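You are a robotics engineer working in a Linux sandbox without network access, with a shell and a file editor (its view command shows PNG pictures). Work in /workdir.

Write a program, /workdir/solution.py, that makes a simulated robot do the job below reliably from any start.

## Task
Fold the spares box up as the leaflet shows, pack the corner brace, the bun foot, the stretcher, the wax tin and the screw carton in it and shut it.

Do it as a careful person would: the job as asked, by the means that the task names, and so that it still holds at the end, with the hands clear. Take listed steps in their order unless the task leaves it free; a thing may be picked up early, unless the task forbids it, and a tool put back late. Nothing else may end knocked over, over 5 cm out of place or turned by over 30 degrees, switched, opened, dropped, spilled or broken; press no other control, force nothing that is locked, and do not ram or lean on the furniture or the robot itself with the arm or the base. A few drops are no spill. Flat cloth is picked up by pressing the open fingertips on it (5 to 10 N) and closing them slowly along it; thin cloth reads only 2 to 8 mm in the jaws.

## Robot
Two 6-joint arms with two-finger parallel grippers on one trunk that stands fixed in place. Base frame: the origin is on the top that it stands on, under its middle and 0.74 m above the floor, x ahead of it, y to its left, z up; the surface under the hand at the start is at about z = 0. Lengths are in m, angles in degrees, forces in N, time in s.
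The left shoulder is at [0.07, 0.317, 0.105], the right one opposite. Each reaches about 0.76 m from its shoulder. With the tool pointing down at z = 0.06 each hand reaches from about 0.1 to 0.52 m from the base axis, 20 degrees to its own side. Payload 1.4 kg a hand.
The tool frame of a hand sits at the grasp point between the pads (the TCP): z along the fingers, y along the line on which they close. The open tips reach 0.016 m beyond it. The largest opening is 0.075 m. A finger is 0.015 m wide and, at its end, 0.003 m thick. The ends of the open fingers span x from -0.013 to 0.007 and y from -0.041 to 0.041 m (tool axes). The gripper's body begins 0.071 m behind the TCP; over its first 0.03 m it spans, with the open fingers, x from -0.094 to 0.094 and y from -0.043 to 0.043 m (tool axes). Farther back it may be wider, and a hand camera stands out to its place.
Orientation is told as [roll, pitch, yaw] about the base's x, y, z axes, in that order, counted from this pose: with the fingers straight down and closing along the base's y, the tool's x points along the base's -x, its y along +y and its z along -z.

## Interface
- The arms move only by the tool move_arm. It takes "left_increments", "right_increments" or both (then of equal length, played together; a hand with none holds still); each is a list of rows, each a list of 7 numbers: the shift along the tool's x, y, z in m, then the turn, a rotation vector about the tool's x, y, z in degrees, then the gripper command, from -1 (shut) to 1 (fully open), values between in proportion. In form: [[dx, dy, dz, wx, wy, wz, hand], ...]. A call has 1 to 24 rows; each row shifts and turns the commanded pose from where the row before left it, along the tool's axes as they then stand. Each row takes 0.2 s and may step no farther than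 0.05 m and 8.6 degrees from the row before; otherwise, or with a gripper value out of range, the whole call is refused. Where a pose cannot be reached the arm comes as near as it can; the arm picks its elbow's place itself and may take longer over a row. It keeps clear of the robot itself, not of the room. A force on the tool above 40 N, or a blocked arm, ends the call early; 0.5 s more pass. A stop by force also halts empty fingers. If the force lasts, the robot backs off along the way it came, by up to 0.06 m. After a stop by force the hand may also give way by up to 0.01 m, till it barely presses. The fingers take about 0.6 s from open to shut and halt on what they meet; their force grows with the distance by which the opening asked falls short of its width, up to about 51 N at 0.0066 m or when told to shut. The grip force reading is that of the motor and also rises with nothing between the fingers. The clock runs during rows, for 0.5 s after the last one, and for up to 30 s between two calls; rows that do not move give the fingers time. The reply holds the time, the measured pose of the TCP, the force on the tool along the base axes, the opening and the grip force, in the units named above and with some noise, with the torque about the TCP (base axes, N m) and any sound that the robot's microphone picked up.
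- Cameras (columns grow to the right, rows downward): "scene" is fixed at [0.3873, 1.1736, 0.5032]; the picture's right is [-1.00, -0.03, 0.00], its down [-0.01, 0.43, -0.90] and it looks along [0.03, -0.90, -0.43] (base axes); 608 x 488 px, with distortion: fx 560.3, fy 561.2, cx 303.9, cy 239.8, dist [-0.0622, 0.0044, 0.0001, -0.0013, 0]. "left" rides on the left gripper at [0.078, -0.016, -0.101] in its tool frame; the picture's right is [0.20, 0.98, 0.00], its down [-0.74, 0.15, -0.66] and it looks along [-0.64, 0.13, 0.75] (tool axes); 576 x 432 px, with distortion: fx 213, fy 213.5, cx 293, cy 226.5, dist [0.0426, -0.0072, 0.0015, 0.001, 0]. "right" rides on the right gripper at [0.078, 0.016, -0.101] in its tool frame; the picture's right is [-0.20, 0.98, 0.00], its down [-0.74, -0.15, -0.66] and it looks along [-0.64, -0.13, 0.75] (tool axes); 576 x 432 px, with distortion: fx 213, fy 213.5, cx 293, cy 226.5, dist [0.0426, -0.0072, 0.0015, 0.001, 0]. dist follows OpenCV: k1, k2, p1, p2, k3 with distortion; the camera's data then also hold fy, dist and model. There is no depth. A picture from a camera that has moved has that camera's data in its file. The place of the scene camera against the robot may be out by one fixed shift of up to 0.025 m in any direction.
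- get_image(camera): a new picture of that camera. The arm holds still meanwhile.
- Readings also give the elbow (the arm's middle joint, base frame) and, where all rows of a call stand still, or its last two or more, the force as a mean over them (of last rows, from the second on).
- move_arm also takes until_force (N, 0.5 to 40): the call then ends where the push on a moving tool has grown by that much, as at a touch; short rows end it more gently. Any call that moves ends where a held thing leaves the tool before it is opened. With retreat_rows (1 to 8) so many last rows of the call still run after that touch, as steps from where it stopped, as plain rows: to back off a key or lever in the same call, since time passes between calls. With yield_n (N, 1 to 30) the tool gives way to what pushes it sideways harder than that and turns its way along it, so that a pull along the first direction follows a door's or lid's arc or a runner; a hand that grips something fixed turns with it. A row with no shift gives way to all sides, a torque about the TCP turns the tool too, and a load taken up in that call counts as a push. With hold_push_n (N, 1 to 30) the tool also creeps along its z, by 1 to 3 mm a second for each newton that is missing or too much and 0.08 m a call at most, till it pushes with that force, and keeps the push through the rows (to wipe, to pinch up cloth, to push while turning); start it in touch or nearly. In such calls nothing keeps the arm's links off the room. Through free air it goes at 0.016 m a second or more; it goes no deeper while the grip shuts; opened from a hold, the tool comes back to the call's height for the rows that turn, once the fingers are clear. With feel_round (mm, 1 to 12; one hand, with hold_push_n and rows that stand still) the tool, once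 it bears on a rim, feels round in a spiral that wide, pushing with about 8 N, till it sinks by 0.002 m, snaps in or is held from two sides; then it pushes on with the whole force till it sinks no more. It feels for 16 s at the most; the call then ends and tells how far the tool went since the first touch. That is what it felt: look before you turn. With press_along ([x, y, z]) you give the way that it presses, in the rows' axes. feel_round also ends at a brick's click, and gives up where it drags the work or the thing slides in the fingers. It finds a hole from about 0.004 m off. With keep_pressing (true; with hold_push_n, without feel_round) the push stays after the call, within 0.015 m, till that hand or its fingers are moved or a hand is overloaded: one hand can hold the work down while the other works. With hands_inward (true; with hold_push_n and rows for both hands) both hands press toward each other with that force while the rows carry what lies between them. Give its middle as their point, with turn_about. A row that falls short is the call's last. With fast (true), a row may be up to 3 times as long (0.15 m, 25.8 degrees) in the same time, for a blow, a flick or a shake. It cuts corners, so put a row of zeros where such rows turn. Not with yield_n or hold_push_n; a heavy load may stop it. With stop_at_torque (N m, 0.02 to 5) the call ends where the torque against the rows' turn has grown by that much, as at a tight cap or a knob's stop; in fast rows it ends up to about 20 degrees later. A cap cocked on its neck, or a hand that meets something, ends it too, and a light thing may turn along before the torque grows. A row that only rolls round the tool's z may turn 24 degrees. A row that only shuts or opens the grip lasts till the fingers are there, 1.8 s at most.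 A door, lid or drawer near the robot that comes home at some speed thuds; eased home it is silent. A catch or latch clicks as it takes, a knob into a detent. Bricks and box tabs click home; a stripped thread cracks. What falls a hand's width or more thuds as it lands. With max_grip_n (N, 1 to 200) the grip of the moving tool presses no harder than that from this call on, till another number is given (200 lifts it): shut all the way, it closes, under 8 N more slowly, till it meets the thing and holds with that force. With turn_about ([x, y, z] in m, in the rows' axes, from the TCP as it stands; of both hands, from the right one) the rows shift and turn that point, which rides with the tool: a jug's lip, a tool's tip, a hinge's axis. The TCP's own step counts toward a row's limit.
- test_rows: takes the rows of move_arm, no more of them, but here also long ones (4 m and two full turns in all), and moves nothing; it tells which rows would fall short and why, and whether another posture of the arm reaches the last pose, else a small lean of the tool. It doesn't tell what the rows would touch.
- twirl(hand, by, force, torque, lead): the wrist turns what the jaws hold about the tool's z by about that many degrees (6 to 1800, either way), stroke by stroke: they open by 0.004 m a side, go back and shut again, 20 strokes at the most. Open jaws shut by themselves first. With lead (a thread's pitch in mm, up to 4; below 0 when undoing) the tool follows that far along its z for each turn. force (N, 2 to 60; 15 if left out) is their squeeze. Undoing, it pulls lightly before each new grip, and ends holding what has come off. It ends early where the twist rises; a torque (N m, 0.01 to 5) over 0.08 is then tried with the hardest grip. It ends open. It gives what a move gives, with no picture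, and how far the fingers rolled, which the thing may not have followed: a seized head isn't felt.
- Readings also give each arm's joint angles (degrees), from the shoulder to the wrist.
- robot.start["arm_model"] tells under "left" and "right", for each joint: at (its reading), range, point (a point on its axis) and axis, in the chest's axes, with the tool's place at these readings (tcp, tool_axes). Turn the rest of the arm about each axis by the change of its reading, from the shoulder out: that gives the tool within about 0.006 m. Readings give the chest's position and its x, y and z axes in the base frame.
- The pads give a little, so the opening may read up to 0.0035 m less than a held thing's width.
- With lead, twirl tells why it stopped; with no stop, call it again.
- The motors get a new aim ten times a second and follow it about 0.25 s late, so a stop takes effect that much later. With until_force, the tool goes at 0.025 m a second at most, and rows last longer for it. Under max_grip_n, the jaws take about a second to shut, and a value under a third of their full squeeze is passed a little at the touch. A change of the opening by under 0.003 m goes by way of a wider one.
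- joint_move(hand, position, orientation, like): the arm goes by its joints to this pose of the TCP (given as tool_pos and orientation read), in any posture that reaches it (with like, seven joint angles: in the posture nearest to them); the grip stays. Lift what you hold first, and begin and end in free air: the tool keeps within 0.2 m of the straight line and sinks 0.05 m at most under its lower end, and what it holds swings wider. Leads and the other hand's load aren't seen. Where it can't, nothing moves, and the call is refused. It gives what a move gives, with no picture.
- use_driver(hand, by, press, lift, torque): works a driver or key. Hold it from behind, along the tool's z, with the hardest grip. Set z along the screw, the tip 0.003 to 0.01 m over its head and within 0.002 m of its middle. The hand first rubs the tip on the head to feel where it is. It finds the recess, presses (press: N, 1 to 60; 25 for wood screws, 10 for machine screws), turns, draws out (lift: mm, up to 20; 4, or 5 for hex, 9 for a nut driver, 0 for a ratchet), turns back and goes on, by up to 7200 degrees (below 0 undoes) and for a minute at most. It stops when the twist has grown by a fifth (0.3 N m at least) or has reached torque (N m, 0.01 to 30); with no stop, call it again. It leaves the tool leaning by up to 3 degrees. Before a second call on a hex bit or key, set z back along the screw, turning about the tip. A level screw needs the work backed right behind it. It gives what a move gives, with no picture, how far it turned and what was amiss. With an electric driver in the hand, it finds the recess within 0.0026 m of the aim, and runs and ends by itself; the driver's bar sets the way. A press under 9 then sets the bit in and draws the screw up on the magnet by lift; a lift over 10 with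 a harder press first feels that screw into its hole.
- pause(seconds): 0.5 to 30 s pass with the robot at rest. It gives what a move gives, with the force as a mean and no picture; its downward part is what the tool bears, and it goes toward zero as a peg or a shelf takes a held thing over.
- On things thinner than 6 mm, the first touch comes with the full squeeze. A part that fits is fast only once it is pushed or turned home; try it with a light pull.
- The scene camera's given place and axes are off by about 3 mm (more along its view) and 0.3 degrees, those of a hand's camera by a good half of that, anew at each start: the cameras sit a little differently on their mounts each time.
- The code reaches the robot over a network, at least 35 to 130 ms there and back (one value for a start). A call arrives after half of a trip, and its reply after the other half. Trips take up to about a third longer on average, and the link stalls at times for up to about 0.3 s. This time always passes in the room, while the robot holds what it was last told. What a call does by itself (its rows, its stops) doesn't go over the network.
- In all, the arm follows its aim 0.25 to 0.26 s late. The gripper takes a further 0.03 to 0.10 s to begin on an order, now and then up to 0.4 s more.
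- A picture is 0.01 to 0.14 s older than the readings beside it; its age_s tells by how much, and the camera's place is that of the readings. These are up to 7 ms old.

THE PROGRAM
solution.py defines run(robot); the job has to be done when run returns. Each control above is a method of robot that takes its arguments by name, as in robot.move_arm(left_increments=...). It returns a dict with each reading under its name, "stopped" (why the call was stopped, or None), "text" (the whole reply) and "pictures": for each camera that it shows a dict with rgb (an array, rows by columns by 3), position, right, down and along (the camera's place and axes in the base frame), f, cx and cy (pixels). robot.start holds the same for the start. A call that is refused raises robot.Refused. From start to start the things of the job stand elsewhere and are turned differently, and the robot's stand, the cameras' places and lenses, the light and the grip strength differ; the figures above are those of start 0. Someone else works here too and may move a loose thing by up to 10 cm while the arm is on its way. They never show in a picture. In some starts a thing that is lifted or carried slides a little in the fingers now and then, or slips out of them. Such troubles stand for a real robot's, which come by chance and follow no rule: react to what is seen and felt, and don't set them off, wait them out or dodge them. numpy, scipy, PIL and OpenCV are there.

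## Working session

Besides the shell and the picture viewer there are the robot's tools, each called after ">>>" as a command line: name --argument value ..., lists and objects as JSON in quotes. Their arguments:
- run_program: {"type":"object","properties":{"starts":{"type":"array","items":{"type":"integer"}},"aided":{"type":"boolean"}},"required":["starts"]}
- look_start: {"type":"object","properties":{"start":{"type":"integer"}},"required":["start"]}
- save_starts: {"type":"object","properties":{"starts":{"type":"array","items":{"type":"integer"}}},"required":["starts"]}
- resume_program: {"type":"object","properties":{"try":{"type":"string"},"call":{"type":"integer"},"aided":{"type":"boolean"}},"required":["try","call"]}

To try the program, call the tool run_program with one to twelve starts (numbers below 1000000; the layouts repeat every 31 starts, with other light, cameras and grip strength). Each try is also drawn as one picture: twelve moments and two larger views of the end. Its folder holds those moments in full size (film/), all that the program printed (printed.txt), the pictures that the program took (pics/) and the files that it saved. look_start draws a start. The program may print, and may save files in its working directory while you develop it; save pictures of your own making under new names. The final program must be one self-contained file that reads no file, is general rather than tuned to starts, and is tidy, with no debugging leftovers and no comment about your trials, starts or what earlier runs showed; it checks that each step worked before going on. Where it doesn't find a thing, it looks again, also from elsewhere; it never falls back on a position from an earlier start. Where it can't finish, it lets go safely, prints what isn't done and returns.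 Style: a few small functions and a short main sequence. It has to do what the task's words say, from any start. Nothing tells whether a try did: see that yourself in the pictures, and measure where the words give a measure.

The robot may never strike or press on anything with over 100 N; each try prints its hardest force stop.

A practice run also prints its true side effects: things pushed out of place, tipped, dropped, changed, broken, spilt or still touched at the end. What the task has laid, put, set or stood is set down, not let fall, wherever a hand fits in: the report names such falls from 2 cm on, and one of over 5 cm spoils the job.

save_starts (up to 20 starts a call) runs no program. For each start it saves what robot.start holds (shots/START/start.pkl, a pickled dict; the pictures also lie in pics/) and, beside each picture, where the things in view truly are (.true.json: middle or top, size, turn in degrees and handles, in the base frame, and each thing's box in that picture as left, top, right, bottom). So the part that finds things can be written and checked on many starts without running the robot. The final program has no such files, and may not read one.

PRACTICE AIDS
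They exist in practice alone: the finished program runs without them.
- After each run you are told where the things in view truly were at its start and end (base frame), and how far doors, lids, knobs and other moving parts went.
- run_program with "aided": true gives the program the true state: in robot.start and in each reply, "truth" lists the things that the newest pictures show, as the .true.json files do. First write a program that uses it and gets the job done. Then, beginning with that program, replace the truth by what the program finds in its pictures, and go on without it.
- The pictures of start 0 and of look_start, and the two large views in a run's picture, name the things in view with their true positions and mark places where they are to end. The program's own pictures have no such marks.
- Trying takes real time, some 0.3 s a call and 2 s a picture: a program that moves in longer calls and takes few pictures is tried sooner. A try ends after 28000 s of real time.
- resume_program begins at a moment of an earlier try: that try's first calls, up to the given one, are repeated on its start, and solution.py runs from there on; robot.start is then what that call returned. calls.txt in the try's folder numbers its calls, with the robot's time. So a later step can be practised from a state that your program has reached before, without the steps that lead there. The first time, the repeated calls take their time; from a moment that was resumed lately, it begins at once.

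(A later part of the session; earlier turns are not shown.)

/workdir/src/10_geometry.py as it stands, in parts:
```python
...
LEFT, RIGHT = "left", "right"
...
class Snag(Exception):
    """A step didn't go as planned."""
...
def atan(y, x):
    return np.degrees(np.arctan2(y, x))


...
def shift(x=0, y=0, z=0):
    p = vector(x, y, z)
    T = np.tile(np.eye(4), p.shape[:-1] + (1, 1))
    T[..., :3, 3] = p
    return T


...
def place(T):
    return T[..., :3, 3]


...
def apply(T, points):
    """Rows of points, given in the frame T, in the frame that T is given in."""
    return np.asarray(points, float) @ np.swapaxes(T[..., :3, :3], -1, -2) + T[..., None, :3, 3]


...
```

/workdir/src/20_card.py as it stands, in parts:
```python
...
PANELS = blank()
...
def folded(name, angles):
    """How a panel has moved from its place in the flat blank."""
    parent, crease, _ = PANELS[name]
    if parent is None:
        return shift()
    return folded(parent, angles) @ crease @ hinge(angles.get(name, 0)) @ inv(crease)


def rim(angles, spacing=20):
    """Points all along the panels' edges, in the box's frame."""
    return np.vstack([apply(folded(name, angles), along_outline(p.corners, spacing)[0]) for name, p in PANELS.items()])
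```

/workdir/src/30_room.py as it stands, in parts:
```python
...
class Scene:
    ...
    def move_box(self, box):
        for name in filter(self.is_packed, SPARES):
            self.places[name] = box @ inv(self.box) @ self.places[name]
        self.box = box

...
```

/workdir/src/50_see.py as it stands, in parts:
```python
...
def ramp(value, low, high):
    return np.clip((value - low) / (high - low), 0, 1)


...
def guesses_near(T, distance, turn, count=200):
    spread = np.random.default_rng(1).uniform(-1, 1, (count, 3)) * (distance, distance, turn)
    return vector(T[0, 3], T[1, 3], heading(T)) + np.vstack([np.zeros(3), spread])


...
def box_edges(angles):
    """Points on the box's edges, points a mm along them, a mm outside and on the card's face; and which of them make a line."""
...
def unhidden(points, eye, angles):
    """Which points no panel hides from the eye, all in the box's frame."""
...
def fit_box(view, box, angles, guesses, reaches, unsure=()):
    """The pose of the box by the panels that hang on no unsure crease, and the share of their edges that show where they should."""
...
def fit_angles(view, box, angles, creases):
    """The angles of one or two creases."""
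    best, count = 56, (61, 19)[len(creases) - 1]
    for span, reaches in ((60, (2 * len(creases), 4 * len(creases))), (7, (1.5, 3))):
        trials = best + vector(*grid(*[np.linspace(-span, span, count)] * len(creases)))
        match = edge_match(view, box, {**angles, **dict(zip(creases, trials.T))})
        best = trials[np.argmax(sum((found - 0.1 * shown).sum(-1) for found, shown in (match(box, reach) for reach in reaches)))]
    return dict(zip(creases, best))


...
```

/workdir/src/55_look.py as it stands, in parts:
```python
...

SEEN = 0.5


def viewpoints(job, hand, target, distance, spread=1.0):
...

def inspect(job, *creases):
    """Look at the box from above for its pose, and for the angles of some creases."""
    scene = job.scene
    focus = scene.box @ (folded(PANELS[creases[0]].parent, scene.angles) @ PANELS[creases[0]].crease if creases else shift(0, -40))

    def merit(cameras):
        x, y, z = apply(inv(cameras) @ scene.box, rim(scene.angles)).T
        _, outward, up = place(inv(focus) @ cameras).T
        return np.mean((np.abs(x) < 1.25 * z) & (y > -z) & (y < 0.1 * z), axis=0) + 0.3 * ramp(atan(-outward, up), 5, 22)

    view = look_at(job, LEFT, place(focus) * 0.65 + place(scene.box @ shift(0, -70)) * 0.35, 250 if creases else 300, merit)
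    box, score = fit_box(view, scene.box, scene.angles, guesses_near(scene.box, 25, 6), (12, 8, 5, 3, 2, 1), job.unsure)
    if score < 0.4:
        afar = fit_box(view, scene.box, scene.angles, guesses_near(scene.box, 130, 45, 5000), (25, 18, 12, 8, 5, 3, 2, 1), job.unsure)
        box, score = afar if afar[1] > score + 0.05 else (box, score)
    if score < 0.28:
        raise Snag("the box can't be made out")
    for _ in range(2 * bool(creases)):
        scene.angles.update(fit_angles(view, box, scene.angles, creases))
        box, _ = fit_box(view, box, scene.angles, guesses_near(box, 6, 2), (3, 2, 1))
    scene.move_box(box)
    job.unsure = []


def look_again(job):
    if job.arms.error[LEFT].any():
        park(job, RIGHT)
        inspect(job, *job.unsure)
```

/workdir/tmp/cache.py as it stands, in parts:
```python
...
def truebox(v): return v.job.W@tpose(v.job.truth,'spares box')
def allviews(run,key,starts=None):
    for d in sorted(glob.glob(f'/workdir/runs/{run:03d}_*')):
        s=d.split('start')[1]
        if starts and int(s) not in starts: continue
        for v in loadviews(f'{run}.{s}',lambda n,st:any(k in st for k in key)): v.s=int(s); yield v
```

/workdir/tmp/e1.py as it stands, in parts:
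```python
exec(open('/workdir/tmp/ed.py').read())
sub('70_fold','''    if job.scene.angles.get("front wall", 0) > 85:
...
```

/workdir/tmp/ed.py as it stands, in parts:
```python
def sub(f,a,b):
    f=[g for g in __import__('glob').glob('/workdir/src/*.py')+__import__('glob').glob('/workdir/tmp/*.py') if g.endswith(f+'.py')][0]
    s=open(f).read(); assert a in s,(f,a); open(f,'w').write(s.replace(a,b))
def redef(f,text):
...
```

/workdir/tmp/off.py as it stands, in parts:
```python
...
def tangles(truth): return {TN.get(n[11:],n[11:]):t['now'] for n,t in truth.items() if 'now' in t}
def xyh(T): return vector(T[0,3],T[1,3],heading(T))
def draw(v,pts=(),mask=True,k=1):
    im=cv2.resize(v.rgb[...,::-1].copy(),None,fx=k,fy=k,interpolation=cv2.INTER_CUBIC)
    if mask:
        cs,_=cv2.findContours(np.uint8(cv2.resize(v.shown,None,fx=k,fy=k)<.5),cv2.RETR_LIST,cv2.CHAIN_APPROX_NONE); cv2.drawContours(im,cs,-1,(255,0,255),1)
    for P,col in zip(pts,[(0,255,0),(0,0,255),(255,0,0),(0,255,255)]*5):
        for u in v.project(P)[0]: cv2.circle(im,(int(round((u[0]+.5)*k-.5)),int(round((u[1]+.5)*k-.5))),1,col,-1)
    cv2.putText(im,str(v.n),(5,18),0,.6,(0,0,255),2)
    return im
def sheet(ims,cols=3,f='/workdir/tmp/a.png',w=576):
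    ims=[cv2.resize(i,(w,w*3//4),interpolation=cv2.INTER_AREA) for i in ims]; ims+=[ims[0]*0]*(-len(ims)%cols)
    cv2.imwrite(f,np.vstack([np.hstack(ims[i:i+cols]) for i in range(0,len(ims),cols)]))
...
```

```bash
cd /workdir; cat src/80_pack.py src/90_main.py; cat tmp/cache.py; cat tmp/off.py
```

```text
# ---------------------------------------------------------------- packing

# Where each spare lies in the box; the strip behind the front wall stays free for the lid's flap.
SLOTS = {"stretcher": flat(0, -63, 0), "corner brace": flat(42, 37, 0), "screw carton": flat(56, -16, 90),
         "bun foot": flat(-57, 27, 0), "wax tin": flat(-9, -20, 0)}
Grasp = namedtuple("Grasp", "skew grip lean")


def backed_off(T, distance=62):
    return T @ shift(z=-distance)


def opened(name, T, lean, extra):
    """The step with the jaws that much wider than a spare, and the lower fingertip no lower for it."""
    width = np.minimum(SOLIDS[name].size[1] + extra, 75)
    return Step(shift(z=np.abs(sin(lean)) * (width - SOLIDS[name].size[1]) / 2) @ T, width)


def grasps(job, name, hand):
    """The ways in which a hand can grip a spare where it lies, the best first."""
    length, width, tall = SOLIDS[name].size
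    facings, skews = (np.arange(0, 360, 15), [0]) if SOLIDS[name].rounding else ([0, 180], [0, -12, 12, -24, 24])
    facing, skew, tilt, lean, along = grid(facings, skews, np.r_[-32:40:8, 40:53:3], [0, -12, 12, -24, 24, -34, 34, -44, 44],
                                           [0, -35, 35] if length > 100 else [0])
    low = 1.5 + 6 * np.abs(sin(tilt)) + (tall - 21) * (SOLIDS[name].rounding == 0) / 2
    grip = (flat(along, 0, facing) @ shift((tall / 2 - low) * np.tan(np.radians(tilt - 20)), 4 * sin(lean), low + np.abs(sin(lean)) * width / 2)
            @ spin(X, lean) @ hand_down(0, tilt))
    T, opening, _ = opened(name, job.scene.places[name] @ spin(Z, skew) @ grip, lean, 24)
    room = np.minimum(free_room(job, hand, joints(hand, T), opening, [name, "bench"]),
                      free_room(job, hand, joints(hand, backed_off(T)), opening))
    cost = np.abs(tilt - 18) / 3 + np.abs(lean) + np.abs(skew) + np.abs(along) - 2 * np.minimum(room, 10)
    return [Grasp(skew[k], grip[k], lean[k]) for k in np.argsort(cost) if room[k] > 0]


def lifted(T, part=1):
    """Straight up by a wall's height, and a little back so as to stay in reach."""
    return shift(z=part * (WALL + 10)) @ backed_off(T, part * 10)


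def transfer(job, name, targets, hands, squarely=False):
    """Move a spare to the first of the targets that a hand can set it down on; False if there is none."""
    for hand in hands:
        best, most = None, -3
        for grasp in [g for g in grasps(job, name, hand) if not squarely or (abs(g.lean) <= 12 and not g.skew)][:80]:
            T, opening, _ = opened(name, targets @ grasp.grip, grasp.lean, 9)
            room = np.full(len(T), 8.0)
            for part in (0, 1, 0.5, 0.25, 0.75):
                if (hopeful := room > most + 1).any():
                    found = free_room(job, hand, joints(hand, lifted(T[hopeful], part)), opening, [name, "bench"])
                    room[hopeful] = np.minimum(room[hopeful], found)
            if room.max() > most + 1:
                best, most = (grasp, targets[np.argmax(room)]), room.max()
            if most > 2:
                break
        if best:
            carry_spare(job, name, hand, *best)
            return True
    return False


def carry_spare(job, name, hand, grasp, target):
    """Pick a spare up and set it down on the target; if that fails with it still in the hand, where it was."""
    arms, places = job.arms, job.scene.places
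    take_hold(job, name, hand, grasp)
    origin = places.pop(name) @ spin(Z, grasp.skew)
    try:
        arms.move(hand, Step(backed_off(arms.step[hand].pose, 40), 0), pace=10, carrying=True)
        set_down(job, name, hand, grasp, target)
    except Snag as snag:
        last = arms.pose(hand) @ inv(grasp.grip)
        with suppress(Snag):
            if not isinstance(snag, Slipped) and name not in places:
                set_down(job, name, hand, grasp, origin)
        places.setdefault(name, flat(*place(last)[:2], heading(last)))
        raise
    find_spare(job, name, hand)


def take_hold(job, name, hand, grasp):
    arms, places = job.arms, job.scene.places

    def around(extra):
        return opened(name, places[name] @ spin(Z, grasp.skew) @ grasp.grip, grasp.lean, extra)

    planned = around(24)
    travel(job, hand, backed_off(planned.pose), planned.width)
    check_spare(job, hand, name)
    if rows_needed(planned.pose, around(24).pose, 10, 10) > 1:
        raise Snag(f"the {name} has moved")
    arms.move(hand, Step(backed_off(around(24).pose, 45), planned.width), around(24), pace=7, hold=2)
    arms.move(hand, around(0), rows=5, grip=20)
    if abs(arms.set_jaws(hand, 0, grip=20) - SOLIDS[name].size[1] + 1) > 5 + abs(grasp.lean) / 4:
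        raise Snag(f"the {name} isn't gripped right")


def set_down(job, name, hand, grasp, target):
    arms, T = job.arms, target @ grasp.grip
    travel(job, hand, lifted(T), 0, cargo=apply(inv(grasp.grip), along_outline(footprint(name), 15)[0]))
    arms.move(hand, Step(shift(z=12) @ T, 0), pace=10, carrying=True)
    arms.move(hand, Step(T, 0), pace=4, hold=2, carrying=True)
    job.scene.places[name] = target
    clear = opened(name, T, grasp.lean, 9)
    arms.set_jaws(hand, arms.width(hand))
    arms.move(hand, clear, rows=3, hold=3)
    arms.move(hand, Step(lifted(clear.pose), clear.width), pace=10)


def footprint(name):
    x, y, _ = SOLIDS[name].size / 2
    return np.array([(x, y, 0), (-x, y, 0), (-x, -y, 0), (x, -y, 0)])


def free_spots(job, name, near, avoid):
    """Poses on the bench where a spare would lie clear of all else and of the points to avoid, the nearest first."""
    poses = on_bench(vector(*grid(np.arange(60, 520, 25), np.arange(-560, 620, 25), np.arange(0, 360, 30))))
    points = apply(poses, along_outline(footprint(name), 25)[0])
    taken = np.vstack([avoid, cover(job.scene.box, job.scene.angles)])
    room = np.min([job.scene.distance(points, [name, "box"]) - 30, cKDTree(taken[:, :2]).query(points[..., :2])[0] - 30,
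                   apply(inv(BENCH), points)[..., 0] - 15, *(norm(points - foot, axis=-1) - 130 for foot in FOOT.values())], axis=0)
    poses = poses[room.min(-1) > 0]
    return poses[np.argsort(norm(place(poses) - near, axis=1), kind="stable")[:600]]


def cover(box, angles):
    """Points all over the bench under the box."""
    points = rim(angles)
    return apply(box, vector(*grid(*np.linspace(points.min(0), points.max(0), 20).T[:2]), 0))


def set_aside(job, name, avoid):
    """Move a spare out of the way of the points to avoid, and of the box at home."""
    here = place(job.scene.places[name])
    hand = min(FOOT, key=lambda each: norm(here - FOOT[each]))
    park(job, OTHER[hand])
    find_spare(job, name, hand)
    spots = free_spots(job, name, 0.85 * here + 0.15 * FOOT[hand], np.vstack([avoid, cover(on_bench(HOME), {})]))
    if not transfer(job, name, spots, [hand, OTHER[hand]]):
        raise Snag(f"the {name} is in the way and can't be moved")


def pack(job, name):
    """Lay a spare in the box, by way of a handier place if need be."""
    scene = job.scene
    turns = spin(Z, np.arange(0, 360, 15 if SOLIDS[name].rounding else 180))
    for _ in range(4):
        if scene.is_packed(name):
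            return
        here = place(scene.places[name])
        hand = min(FOOT, key=lambda each: norm(here - FOOT[each]))
        park(job, OTHER[hand])
        find_spare(job, name, hand)
        if transfer(job, name, scene.box @ shift(z=CARD) @ SLOTS[name] @ turns, [hand], squarely=True):
            continue
        if hand == RIGHT:
            handier = scene.box @ shift(10, -205, CARD) @ spin(Z, np.arange(0, 360, 15))
        else:
            handier = free_spots(job, name, 0.6 * here + 0.4 * FOOT[LEFT], np.zeros((0, 3)))
        if not transfer(job, name, handier, [hand, OTHER[hand]]):
            break
    raise Snag(f"no hand can bring the {name} to the box")


# ---------------------------------------------------------------- shutting the lid

def holding_front(tip=0, lift=0, width=0):
    """A step of the left hand that holds the front wall by its corner, with the box tipped forward."""
    return Step(shift(0, 86) @ spin(X, -tip) @ shift(-72, -5, 43 + lift) @ hand_down(0, 58), width)


def swinging(roll, aside):
    """Steps of the right hand: under the lid, over with it while one finger holds the left wing in, onto it, and home."""
    def prod(x, y, z, tilt, force=(0, 0, 0)):
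        T = shift(x, y, z) @ hand_down(100, tilt) @ spin(Z, roll)
        return exerting(T, 0, (force, place(T)))

    def on_lid(back, lid, x):
        return place(folded("lid", {"back wall": back, "lid": lid}) @ shift(x, -243, -3))

    def behind(back, lid, x, *manner):
        return prod(*on_lid(back, lid, x), *manner)

    def astride(lid, x, turn, width, inward=0):
        T = shift(*on_lid(90, lid, x)) @ spin(X, -115) @ spin(Y, -turn) @ shift(width / 2) @ spin(Z, 90)
        return exerting(T, width, (-inward * X, place(T)))

    under = [prod(aside, -325, 75, 55), prod(aside, -300, 56, 68), prod(aside, -230, 52, 72), behind(27, 0, aside, 72)]
    up = [behind(50, 0, 40, 70), behind(70, 0, 50, 70), behind(85, 0, 55, 68), behind(90, 10, 55, 68)]
    over = [astride(15, 55, 5, 0), astride(20, 55, 5, 75), astride(25, 55, 25, 75),
            *(astride(lid, 25, 25, 75, 3.5) for lid in (28, 40, 50, 58, 66)), astride(68, 45, 22, 75)]
    onto = [astride(70, 30, -12, 75), astride(72, 30, -12, 0), behind(88, 72, 25, 60, (0, 0, -3))]
    home = [behind(86, 76, 25, 57, (0, -2, -4)), behind(86, 84, 25, 57, (0, -2, -4.5)), behind(90, 92, 25, 54, (0, 0, -6))]
    return under, up + over, onto, home


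def shut(job):
    """Tip the box to get a finger under the lid, then swing back wall and lid over and press the lid home."""
    def plan(*option):
        return {RIGHT: sum(swinging(*option), []), LEFT: [holding_front(0, 42, 35), holding_front(19), holding_front()]}

    angles = job.scene.angles
    if is_shut(angles):
        return
    under, over, onto, home = swinging(*stage(job, plan, (90, -90), (0, 25, -25, 50)))
    tip = 19 * (angles.get("back wall", 0) + angles.get("lid", 0) < 30)
    park(job, RIGHT)
    approach(job, LEFT, holding_front(0, 42, 35))
    act(job, LEFT, holding_front(0, 0, 35), pace=10)
    if job.arms.set_jaws(LEFT, 0) < 4:
        raise Snag("the fingers missed the front wall")
    travel(job, RIGHT, job.scene.box @ under[0].pose, 0)
    job.unsure = ["back wall", "lid"]
    angles.update({"back wall": 48, "lid": 40})  # where they spring back to, should the lid not hold
    act(job, LEFT, *(holding_front(tip * part) for part in (0.3, 0.65, 1)), pace=2)
    act(job, RIGHT, *under[1:], pace=8)
    act(job, LEFT, holding_front(tip / 2), holding_front(), pace=2)
    act(job, RIGHT, *over, pace=6)
    T = job.arms.pose(LEFT)
    job.arms.move(LEFT, Step(T, 13), hold=2)
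    job.arms.move(LEFT, Step(backed_off(T), 13))
    act(job, RIGHT, *onto, pace=5, rows=6)
    press_home(job, home)
    park(job, RIGHT)
    inspect(job, *job.unsure)
    if not is_shut(angles):
        raise Snag("the lid didn't stay shut")


def is_shut(angles):
    return angles.get("back wall", 0) > 80 and angles["back wall"] + angles["lid"] > 176


def press_home(job, home):
    """Press the lid down and leave it; where its flap lands on the front wall, tuck that in with the left hand."""
    waiting, clear = job.arms.step[LEFT], Step(home[-1].pose, 0)
    for depth in (8, 14, None):
        with suppress(Snag):
            act(job, RIGHT, *home, pace=5, rows=6, hold=5)
        if job.arms.pose(RIGHT)[2, 3] < 62 or not depth:
            break
        act(job, RIGHT, home[0], rows=5)
        act(job, LEFT, *(moved(shift(0, y, 25), [holding_front()])[0] for y in (20, -depth, 20)), pace=5)
        job.arms.move(LEFT, waiting)
    act(job, RIGHT, clear, *moved(shift(0, -15, 45), [clear]), rows=8)


# ---------------------------------------------------------------- the job

class Job:
    def __init__(self, robot):
        STAND.update({hand: shift(*foot) for hand, foot in FOOT.items()})
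        self.arms, self.scene, self.eyes = Arms(robot), Scene(), Eyes(robot)
        self.tried, self.unsure = [], []


def attempt(job, work, *args):
    """Do a step; after a snag let go, look again and try anew."""
    job.tried = []
    for tries_left in range(3, -1, -1):
        try:
            if tries_left < 3:
                let_go(job)
                look_again(job)
            return work(job, *args)
        except Snag as snag:
            if not tries_left:
                raise
            print(f"Trying again: {snag}.")


STEPS = [("find the things", survey),
         ("raise the left side", fold_up, "left side", 166, 77),
         ("pull the box into reach", bring_to, HOME),
         ("raise the right side", fold_up, "right side", 166, 77),
         *((f"turn the {ear} in", turn_ear, ear, 135, 65) for ear in EARS[:2]),
         *((f"turn the {ear} in", turn_ear, ear, 171, 86) for ear in EARS[2:]),
         ("raise the inner wall", fold_up, "inner wall", 98, 35),
         ("lock the front wall", lock_front),
         *((f"pack the {name}", pack, name) for name in SPARES),
         ("bring the lid into reach", bring_to, FORWARD),
         ("fold the left wing", fold_up, "left wing", 118, 52),
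         ("fold the right wing", fold_up, "right wing", 174, 87),
         ("fold the flap", fold_up, "flap", 184, 94),
         ("bring the box back", bring_to, HOME),
         ("shut the lid", shut)]


def run(robot):
    job, to_do = Job(robot), list(STEPS)
    try:
        while to_do:
            attempt(job, *to_do[0][1:])
            to_do.pop(0)
    except (Snag, robot.Refused) as trouble:
        print(f"Stopped because {trouble}. Not done: {', '.join(step[0] for step in to_do)}.")
        let_go(job)
    for hand in FOOT:
        park(job, hand)
exec(open('/workdir/tmp/off.py').read())
def truebox(v): return v.job.W@tpose(v.job.truth,'spares box')
def allviews(run,key,starts=None):
    for d in sorted(glob.glob(f'/workdir/runs/{run:03d}_*')):
        s=d.split('start')[1]
        if starts and int(s) not in starts: continue
        for v in loadviews(f'{run}.{s}',lambda n,st:any(k in st for k in key)): v.s=int(s); yield v
"offline helpers: load the program and the views of a run"
import glob,pickle,sys
exec(''.join(open(f).read() for f in sorted(glob.glob('/workdir/src/*.py'))))
np.set_printoptions(suppress=True,precision=2,linewidth=200)
TN={'left lid wing':'left wing','right lid wing':'right wing','lid flap':'flap'}
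def rundir(r):
    a,_,b=str(r).partition('.'); return sorted(glob.glob(f'/workdir/runs/{int(a):03d}_start{b or "*"}'))[0]
def mkjob(S):
    STAND.update(S.get('stand',{h:shift(*f) for h,f in FOOT.items()})); job=Job.__new__(Job); vars(job).update(S['job'])
    for k,c in(('arms',Arms),('scene',Scene),('eyes',Eyes)):
        o=c.__new__(c); vars(o).update(S[k]); setattr(job,k,o)
    vars(job).setdefault('unsure',[]); vars(job.arms).setdefault('refused',{h:[] for h in FOOT}); job.arms.step={h:Step(*s) for h,s in job.arms.step.items()}; job.truth=S['truth']; job.fresh=S['fresh']; job.n=S['n']; job.W=S.get('W',shift())
    return job
def loadstate(r,k): return mkjob(pickle.load(open(rundir(r)+f'/state{k}.pkl','rb')))
class Canned:
    def __init__(s,c,p): s.r={'pictures':{c:p}}
    def get_image(s,camera): return s.r
def rawviews(r):
    f=open(rundir(r)+'/views.pkl','rb')
    while True:
        try: yield pickle.load(f)
        except EOFError: return
def loadviews(r,pick=lambda n,stack:True):
    out=[]
    for c,p,S,stack in rawviews(r):
        if not pick(S['n'],stack): continue
        p['rgb']=cv2.imdecode(p['rgb'],1); job=mkjob(S); job.eyes.robot=Canned(c,p); v=job.eyes.picture(job,c); v.job=job; v.rgb=p['rgb']; v.stack=stack; v.n=S['n']; v.raw=p; out.append(v)
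    return out
def tpose(truth,n): t=truth[n]; return flat(*np.multiply(t['centre'][:2],1000),t['yaw']+180*(n=='spares box'))
def tangles(truth): return {TN.get(n[11:],n[11:]):t['now'] for n,t in truth.items() if 'now' in t}
def xyh(T): return vector(T[0,3],T[1,3],heading(T))
def draw(v,pts=(),mask=True,k=1):
    im=cv2.resize(v.rgb[...,::-1].copy(),None,fx=k,fy=k,interpolation=cv2.INTER_CUBIC)
    if mask:
        cs,_=cv2.findContours(np.uint8(cv2.resize(v.shown,None,fx=k,fy=k)<.5),cv2.RETR_LIST,cv2.CHAIN_APPROX_NONE); cv2.drawContours(im,cs,-1,(255,0,255),1)
    for P,col in zip(pts,[(0,255,0),(0,0,255),(255,0,0),(0,255,255)]*5):
        for u in v.project(P)[0]: cv2.circle(im,(int(round((u[0]+.5)*k-.5)),int(round((u[1]+.5)*k-.5))),1,col,-1)
    cv2.putText(im,str(v.n),(5,18),0,.6,(0,0,255),2)
    return im
def sheet(ims,cols=3,f='/workdir/tmp/a.png',w=576):
    ims=[cv2.resize(i,(w,w*3//4),interpolation=cv2.INTER_AREA) for i in ims]; ims+=[ims[0]*0]*(-len(ims)%cols)
    cv2.imwrite(f,np.vstack([np.hstack(ims[i:i+cols]) for i in range(0,len(ims),cols)]))
BN=['f%d'%i for i in range(12)]+['rail']*6+['mot','mot','stick','cam']+['arm%d'%i for i in range(8)]
def why(job,hand,step,ign=('box','bench',*SPARES),other=None):
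    q=joints(hand,step.pose); out={}
    for tag,qq in(('',q),('ff',q+give(hand,q,step.load))):
        c=balls(hand,qq,step.width); F=links(hand,qq); n=len(HAND_BALLS)
        l=3*np.minimum(qq-JOINT_RANGE[0],JOINT_RANGE[1]-qq); out[f'{tag}j{l.argmin()}']=l.min()
        D={'col':to_segment(c[:n],*apply(STAND[hand],[0*Z,105*Z]))-65-RADII[:n],'up':to_segment(c[:n],place(F[1]),place(F[2]))-52-RADII[:n],'mast':to_mast(as_read(hand,c))-RADII-6}
        if not tag:
            D['env']=job.scene.distance(c,ign)-RADII; D['tab']=c[:,2]-RADII+1000*(np.arange(len(c))<12)
            if other is not None: D['oth']=(norm(c[:,None]-other,axis=-1)-RADII[:,None]-RADII).min(1)-12
        for k,d in D.items(): out[tag+k+':'+BN[d.argmin()]]=d.min()
        if not step.load.any(): break
    return ' '.join(f'{k}={v:.0f}' for k,v in sorted(out.items(),key=lambda kv:kv[1])[:2] if v<20)
```

```bash
cd /workdir; cat tmp/ed.py; python3 - <<'E'
exec(open('tmp/ed.py').read())
redef('look','''def inspect(job, *creases):
    """Look at the box from above for its pose, and for the angles of some creases."""
    scene = job.scene
    focus = scene.box @ (folded(PANELS[creases[0]].parent, scene.angles) @ PANELS[creases[0]].crease if creases else shift(0, -40))

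    def merit(cameras):
        x, y, z = apply(inv(cameras) @ scene.box, rim(scene.angles)).T
        _, outward, up = place(inv(focus) @ cameras).T
        return np.mean((np.abs(x) < 1.25 * z) & (y > -z) & (y < 0.1 * z), axis=0) + 0.3 * ramp(atan(-outward, up), 5, 22)

    def read(angles, unsure, guesses=guesses_near(scene.box, 25, 6), reaches=(12, 8, 5, 3, 2, 1)):
        box, score = fit_box(view, scene.box, angles, guesses, reaches, unsure)
        for _ in range(2 * bool(creases)):
            angles = {**angles, **fit_angles(view, box, angles, creases)}
            box, score = fit_box(view, box, angles, guesses_near(box, 6, 2), (3, 2, 1))
        return Sighting(score, box, angles)

    view = look_at(job, LEFT, place(focus) * 0.65 + place(scene.box @ shift(0, -70)) * 0.35, 250 if creases else 300, merit)
    best = read(scene.angles, job.unsure)
    if job.unsure and (square := read({**scene.angles, **dict.fromkeys(job.unsure, 90)}, [])).score > best.score:
        best = square
    if best.score < 0.4:
        afar = read(scene.angles, job.unsure, guesses_near(scene.box, 130, 45, 5000), (25, 18, 12, 8, 5, 3, 2, 1))
        best = afar if afar.score > best.score + 0.05 else best
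    if best.score < 0.28:
        raise Snag("the box can't be made out")
    scene.move_box(best.box)
    scene.angles.update(best.angles)
    job.unsure = []
''')
sub('look','SEEN = 0.5\n','SEEN = 0.5\nSighting = namedtuple("Sighting", "score box angles")\n')
E
cat > tmp/v4.py <<'E'
exec(open('/workdir/tmp/cache.py').read())
import time
def look_at(*a): return v
_S=Sighting
def Sighting(*a):
    r=_S(*a); print('   ',round(r.score,2),xyh(inv(truebox(v))@r.box).round(),[round(r.angles[n]) for n in names]); return r
for key,starts,names in ((['expect'],(0,1,4,9,10,14,22),['back wall','lid']),):
  for v in allviews(86,key,starts):
    if v.job.scene.angles.get('lid',0)<80 or 'inspect' not in v.stack: continue
    job=v.job; job.unsure=names; T=tangles(job.truth); t=time.time()
    if 'lid' in names: job.scene.angles.update({'back wall':48,'lid':40})
    try: inspect(job,*names); print(v.s,v.n,xyh(inv(truebox(v))@job.scene.box).round(),[(round(job.scene.angles[n]),T[n]) for n in names],T['wall top'],'%.0fs'%(time.time()-t))
    except Snag as e: print(v.s,v.n,e)
E
python3 tmp/v4.py
```

```text
def sub(f,a,b):
    f=[g for g in __import__('glob').glob('/workdir/src/*.py')+__import__('glob').glob('/workdir/tmp/*.py') if g.endswith(f+'.py')][0]
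    s=open(f).read(); assert a in s,(f,a); open(f,'w').write(s.replace(a,b))
def redef(f,text):
    "replace the top-level def/class that text begins with"
    import re
    f=[g for g in __import__('glob').glob('/workdir/src/*.py') if g.endswith(f+'.py')][0]; s=open(f).read()
    for part in re.split(r'\n\n\n(?=def |class )',text.strip('\n')):
        name=re.match(r'(def|class) \w+',part)[0]; m=re.search(r'^'+name+r'\b.*?(?=\n\n\n|\n?\Z)',s,re.S|re.M)
        if m: s=s[:m.start()]+part+s[m.end():]; end=m.start()+len(part)
        else: s=s[:end]+'\n\n\n'+part+s[end:]; end+=len(part)+3
    open(f,'w').write(s)
    0.7 [ 1. -1. -1.] [114, 66]
    0.7 [-0. -1. -1.] [112, 68]
0 534 [-0. -1. -1.] [(112, 90.4), (68, 92.1)] 80.4 7s
    0.8 [ 1. -6.  0.] [96, 86]
    0.79 [ 1. -5. -0.] [95, 87]
1 583 [ 1. -6.  0.] [(96, 90.5), (86, 92.2)] 80.9 8s
    0.56 [ 1.  1. -1.] [40, 32]
    0.57 [ 1.  1. -1.] [42, 32]
10 607 [ 1.  1. -1.] [(42, 40.0), (32, 35.3)] 80.5 10s
    0.69 [ 1. -1. -1.] [114, 66]
    0.69 [ 2. -2. -0.] [114, 66]
14 672 [ 2. -2. -0.] [(114, 90.3), (66, 92.1)] 83.9 9s
    0.7 [ 1.  1. -1.] [87, 94]
    0.66 [ 0. -2. -0.] [107, 72]
4 566 [ 1.  1. -1.] [(87, 90.3), (94, 92.3)] 85.4 7s
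```

```bash
cd /workdir; cat > tmp/v5.py <<'E'
exec(open('/workdir/tmp/cache.py').read())
ims=[]
for v in allviews(86,['expect'],(0,4)):
    if v.job.scene.angles.get('lid',0)<80 or 'inspect' not in v.stack: continue
    B=truebox(v)
    ims.append(draw(v))
    for b,l in((90,92),(112,68)):
        A={**v.job.scene.angles,'back wall':b,'lid':l}; on,_,_,_,sharp=box_edges(A); ok=sharp&unhidden(on,place(inv(B)@v.pose),A)
        ims.append(draw(v,[apply(B,on[ok])]))
sheet(ims)
E
python3 tmp/v5.py
```

```text
(no output)
```

View /workdir/tmp/a.png

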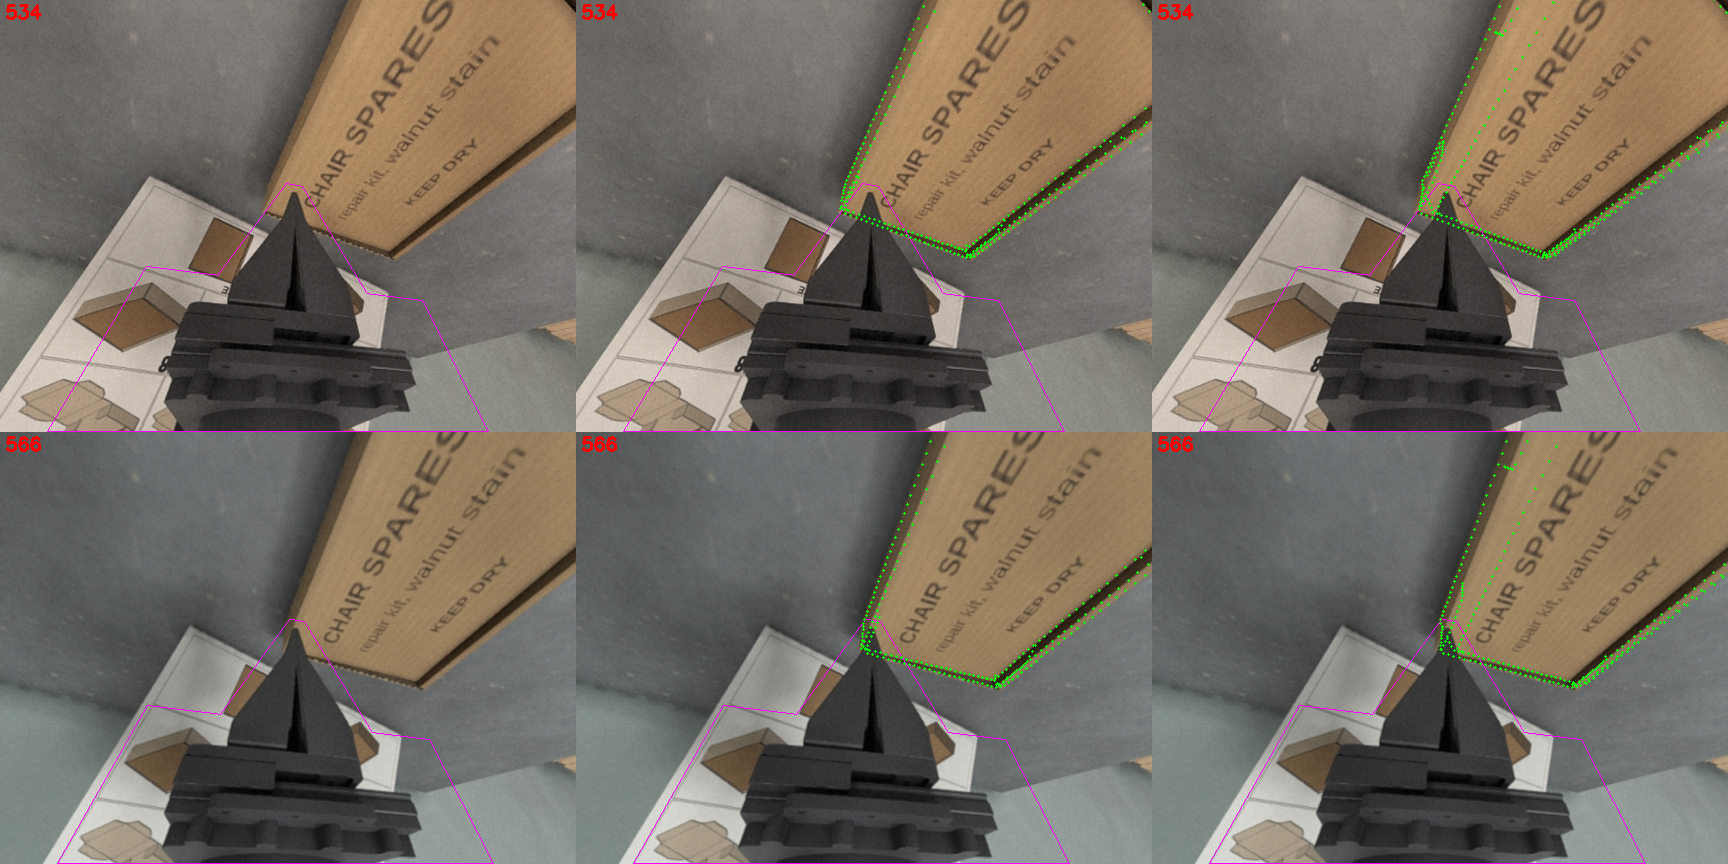

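```bash
cd /workdir; python3 - <<'E'
exec(open('tmp/ed.py').read())
sub('see','''    best, count = 56, (61, 19)[len(creases) - 1]
    for span, reaches in ((60, (2''','''    best, count = ((56, 61), (44, 17))[len(creases) - 1]
    for span, reaches in ((best + 3, (2''')
E
python3 tmp/v4.py; cat tmp/plan.py; cat src/30_room.py
```

```text
    0.73 [0. 1. 0.] [88, 94]
    0.74 [-0.  0.  0.] [89, 93]
0 534 [-0.  0.  0.] [(89, 90.4), (93, 92.1)] 80.4 8s
    0.8 [ 1. -6. -0.] [96, 86]
    0.8 [ 1. -5. -0.] [95, 88]
1 583 [ 1. -5. -0.] [(95, 90.5), (88, 92.2)] 80.9 7s
    0.57 [ 1.  1. -1.] [40, 32]
    0.57 [ 1.  1. -1.] [43, 30]
10 607 [ 1.  1. -1.] [(43, 40.0), (30, 35.3)] 80.5 6s
    0.71 [ 0.  2. -1.] [87, 94]
    0.74 [ 1. -1. -0.] [90, 92]
14 672 [ 1. -1. -0.] [(90, 90.3), (92, 92.1)] 83.9 6s
    0.73 [ 2.  0. -1.] [88, 94]
    0.73 [ 0. -1. -0.] [90, 92]
4 566 [ 2.  0. -1.] [(88, 90.3), (94, 92.3)] 85.4 6s
survey=None
exec(open('/workdir/tmp/fake.py').read())
class Eyes:
    def __init__(s,r): s.mount={LEFT:shift(78,-16,-119),RIGHT:shift(78,16,-119)}; s.views=[]
    def picture(s,*a): pass
def survey(job):
    for h in FOOT: park(job,h)
STEPS[0]=('find',survey)
def check_box(job,h): pass
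def look_again(job): pass
def check_spare(job,h,n): job.arms.robot.held=SOLIDS[n].size[1]/1000
def find_spare(job,n,h): job.arms.robot.held=.002; look_at(job,h,place(job.scene.places[n]),230)
def inspect(job,*n): look_at(job,LEFT,place(job.scene.box@folded(n[0],job.scene.angles)@PANELS[n[0]].crease) if n else place(job.scene.box))
def wrap(n,f):
    g=globals()[n]
    def w(*a,**k): r=g(*a,**k); print(f(r,*a),end=' '); return r
    globals()[n]=w
wrap('carry_box',lambda r,j,s:f'CARRY{s}')
wrap('take_hold',lambda r,j,n,h,g:f'{n.split()[-1][:3]}:{h[0]}' +(f'(skew{g.skew} lean{g.lean})' if g.skew or g.lean else ''))
if '-v' in sys.argv: wrap('stage',lambda r,*a:r)
for s in eval(sys.argv[1]):
    t=time.time(); job=Job(Fake(s)); job.scene=true_scene(s); print(s,spot_of(job.scene.box),end=' ')
    try:
        for k,st in enumerate(STEPS):
            if st[1] is pack and st[2] not in job.scene.places: continue
            print(f'|{k}',end=' ' ); job.tried=[]; st[1](job,*st[2:])
    except Snag as e: print('  *** FAIL',st[0],e,end='')
    print(f' [{job.arms.robot.calls}c {job.arms.robot.rows*.2:.0f}s cpu{time.time()-t:.0f}]',flush=True)
# ---------------------------------------------------------------- what stands on the bench

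Solid = namedtuple("Solid", "colour size rounding corners")


def prism(colour, outline, height):
    corners = np.array([(x * way, y, z) for x, y in outline for way in (1, -1) for z in (0, height)], float)
    return Solid(colour, np.ptp(corners, axis=0), 0, corners)


def disc(colour, *rings):
    angles = np.arange(0, 360, 30)
    corners = np.vstack([vector(r * cos(angles), r * sin(angles), z) for r, z in rings])
    return Solid(colour, np.ptp(corners, axis=0), max(rings)[0], corners)


SOLIDS = {"stretcher": prism("wood", [(80, -10.5), (80, 10.5)], 21),
          "corner brace": prism("wood", [(42, -18), (7, 18)], 31),
          "screw carton": prism("carton", [(31, -20), (31, 20)], 26),
          "bun foot": disc("wood", (18, 0), (26, 8), (26, 14), (17, 28)),
          "wax tin": disc("yellow", (26, 0), (26, 21)),
          "tape measure": prism("green", [(35, -35), (35, 35)], 38)}
SPARES = ["stretcher", "corner brace", "screw carton", "bun foot", "wax tin"]
LEAFLET, LEAFLET_SLOPE = np.array([420, 297, 150]), 62.6
BENCH = flat(60, 300, -49)  # x runs across the bench, from its front edge to the wall
BENCH_DEPTH = 640

# Balls that cover a hand (x, y, z, radius, jaw that they ride on) and its arm (link, x, z, radius).
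FINGER_BALLS = [(x, y * jaw, z, r, jaw) for jaw in (1, -1) for x, y, z, r in
                [(0, 1, -4, 4), (-5, 3, -18, 6), (0, 6, -35, 7), (-25, 6, -35, 7), (-3, 11, -62, 11), (-48, 11, -62, 11)]]
HAND_BALLS = np.array(FINGER_BALLS + [(x, y, -100, 17, 0) for x in (-8, -44, -80) for y in (-30, 30)]
                      + [(-44, 0, -145, 32, 0), (-44, 0, -184, 35, 0), (30, 0, -138, 14, 0), (78, 16, -119, 20, 0)], float)
ARM_BALLS = [(3, -40, 74, 36), (3, 0, 0, 40), (2, -15, 190, 35), (2, -30, 130, 35), (2, -45, 70, 35), (2, -30, 5, 65),
             (1, 0, 180, 45), (1, 0, 100, 45)]
RADII = np.r_[HAND_BALLS[:, 3], [ball[3] for ball in ARM_BALLS]]


def to_block(points, T, size, rounding=0):
    """Distance from a block whose middle is at T."""
    beyond = np.abs((points - place(T)) @ T[:3, :3]) - size / 2 + (rounding, rounding, 0)
    across = norm(np.maximum(beyond[..., :2], 0), axis=-1) + np.minimum(beyond[..., :2].max(-1), 0) - rounding
    above = beyond[..., 2]
    return np.hypot(np.maximum(across, 0), np.maximum(above, 0)) + np.minimum(np.maximum(across, above), 0)


def to_solid(points, name, T):
    if name == "leaflet":
        return to_block(points, T @ spin(X, LEAFLET_SLOPE) @ shift(0, LEAFLET[1] / 2, -LEAFLET[2] / 2), LEAFLET)
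    solid = SOLIDS[name]
    return to_block(points, T @ shift(z=solid.size[2] / 2), solid.size, solid.rounding)


def to_mast(points):
    return np.minimum(to_segment(points, 0 * Z, 50 * Z) - 50, to_segment(points, 50 * Z, vector(-50, 0, 500)) - 28)


def hand_balls(width):
    return HAND_BALLS[:, :3] + np.multiply.outer(np.multiply(width, 0.5), HAND_BALLS[:, 4:] * Y)


def balls(hand, q, width):
    """Where the balls that cover the hand and its arm are."""
    frames = links(hand, q)
    arm = [apply(frames[link], [(x, 0, z)]) for link, x, z, _ in ARM_BALLS]
    return np.concatenate([apply(frames[-1], hand_balls(width) * (1, -1 if hand == LEFT else 1, 1))] + arm, axis=-2)


def own_room(hand, q, width, refused):
    """Room that an arm has to its joints' limits, to the robot's body and to postures refused before, at these readings of its joints."""
    centres, count = as_read(hand, balls(hand, q, width)), len(HAND_BALLS)
    shoulder, elbow = (as_read(hand, place(T)[..., None, :]) for T in links(hand, q)[1:3])
    own_base, other_base = (to_segment(centres, FOOT[each], FOOT[each] + 105 * Z) for each in (hand, OTHER[hand]))
    camera = np.arange(len(RADII)) == count - 1
    itself = np.minimum(own_base - 65 - 30 * camera, to_segment(centres, shoulder, elbow) - 52) - RADII
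    body = np.minimum(to_mast(centres) - 6, other_base - 115) - RADII
    limits = 3 * np.minimum((q - JOINT_RANGE[0]) * (1, 1, 0.4, 1, 1, 1), JOINT_RANGE[1] - q)
    return np.min([limits.min(-1), itself[..., :count].min(-1), body.min(-1), *(2 * norm(q - each, axis=-1) - 20 for each in refused)], axis=0)


def as_read(hand, points):
    """Where the robot, which keeps its parts apart by its readings, believes points of an arm to be."""
    return apply(shift(*FOOT[hand]) @ inv(STAND[hand]), points)


def gap_between(centres, others):
    radii = RADII + 5 + 10 * (np.arange(len(RADII)) >= len(HAND_BALLS))
    squares = dot(centres, centres)[..., :, None] + dot(others, others)[..., None, :] - 2 * centres @ np.swapaxes(others, -1, -2)
    return ((np.sqrt(np.abs(squares)) - radii).min(-1) - radii).min(-1)


class Scene:
    """What is known of the box and the other things."""

    def __init__(self):
        self.box, self.angles, self.places = None, {}, {}

    def is_packed(self, name):
        """Whether a spare lies on the box's floor, clear of where the flap and the wings go."""
        if name not in self.places:
            return False
        corners = apply(inv(self.box) @ self.places[name], SOLIDS[name].corners)
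        return bool(np.all((np.abs(corners[:, 0]) < 94) & (corners[:, 1] > -84) & (corners[:, 1] < 64)))

    def move_box(self, box):
        for name in filter(self.is_packed, SPARES):
            self.places[name] = box @ inv(self.box) @ self.places[name]
        self.box = box

    def distance(self, points, ignoring=()):
        """Distance of points from all that isn't named."""
        found = [to_solid(points, name, T) for name, T in self.places.items() if name not in ignoring]
        if self.box is not None and "box" not in ignoring:
            found.append(cKDTree(apply(self.box, rim(self.angles, 8))).query(points, distance_upper_bound=60)[0] - CARD)
        return np.min(found + [to_mast(points), BENCH_DEPTH - (points - place(BENCH)) @ BENCH[:3, 0]], axis=0)

    def room(self, centres, ignoring=()):
        """Room around an arm's balls; the fingers may touch the bench if that is named."""
        first = len(FINGER_BALLS) if "bench" in ignoring else 0
        return np.minimum((self.distance(centres, ignoring) - RADII).min(-1), (centres[..., 2] - RADII)[..., first:].min(-1))


def route(start, goal, room, wanted, spread):
    """Points on a way from start to goal, by a detour if need be, where room(points) is as wanted or as at the ends."""
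    part = np.linspace(0, 1, 20)[:, None]
    random = np.random.default_rng(0)
    ends = room(np.array([start, goal])) - 2
    for scale, share in ((0, 1), (0.3, 1), (0.6, 1), (0.4, 0.7), (0.7, 0.7), (0.5, 0.5), (1, 0.5), (1.5, 0.5), (1.2, 0.4)):
        aside = random.normal(size=(2, 120 if scale else 1, 1, len(start))) * spread * scale
        corners = [start, 0.8 * start + 0.2 * goal + aside[0], 0.2 * start + 0.8 * goal + (aside[0] + aside[1]) / 2, goal]
        ways = np.concatenate([a + (b - a) * part for a, b in zip(corners, corners[1:])], axis=1)
        needed = np.minimum(*(end + 10 * norm((ways - p) / spread, axis=-1) for end, p in zip(ends, (start, goal))))
        clear = ways[(room(ways) >= np.minimum(needed, wanted * share)).all(1)]
        if len(clear):
            return min(clear, key=lambda way: norm(np.diff(way, axis=0) / spread, axis=1).sum())
    raise Snag("there is no clear way")
```

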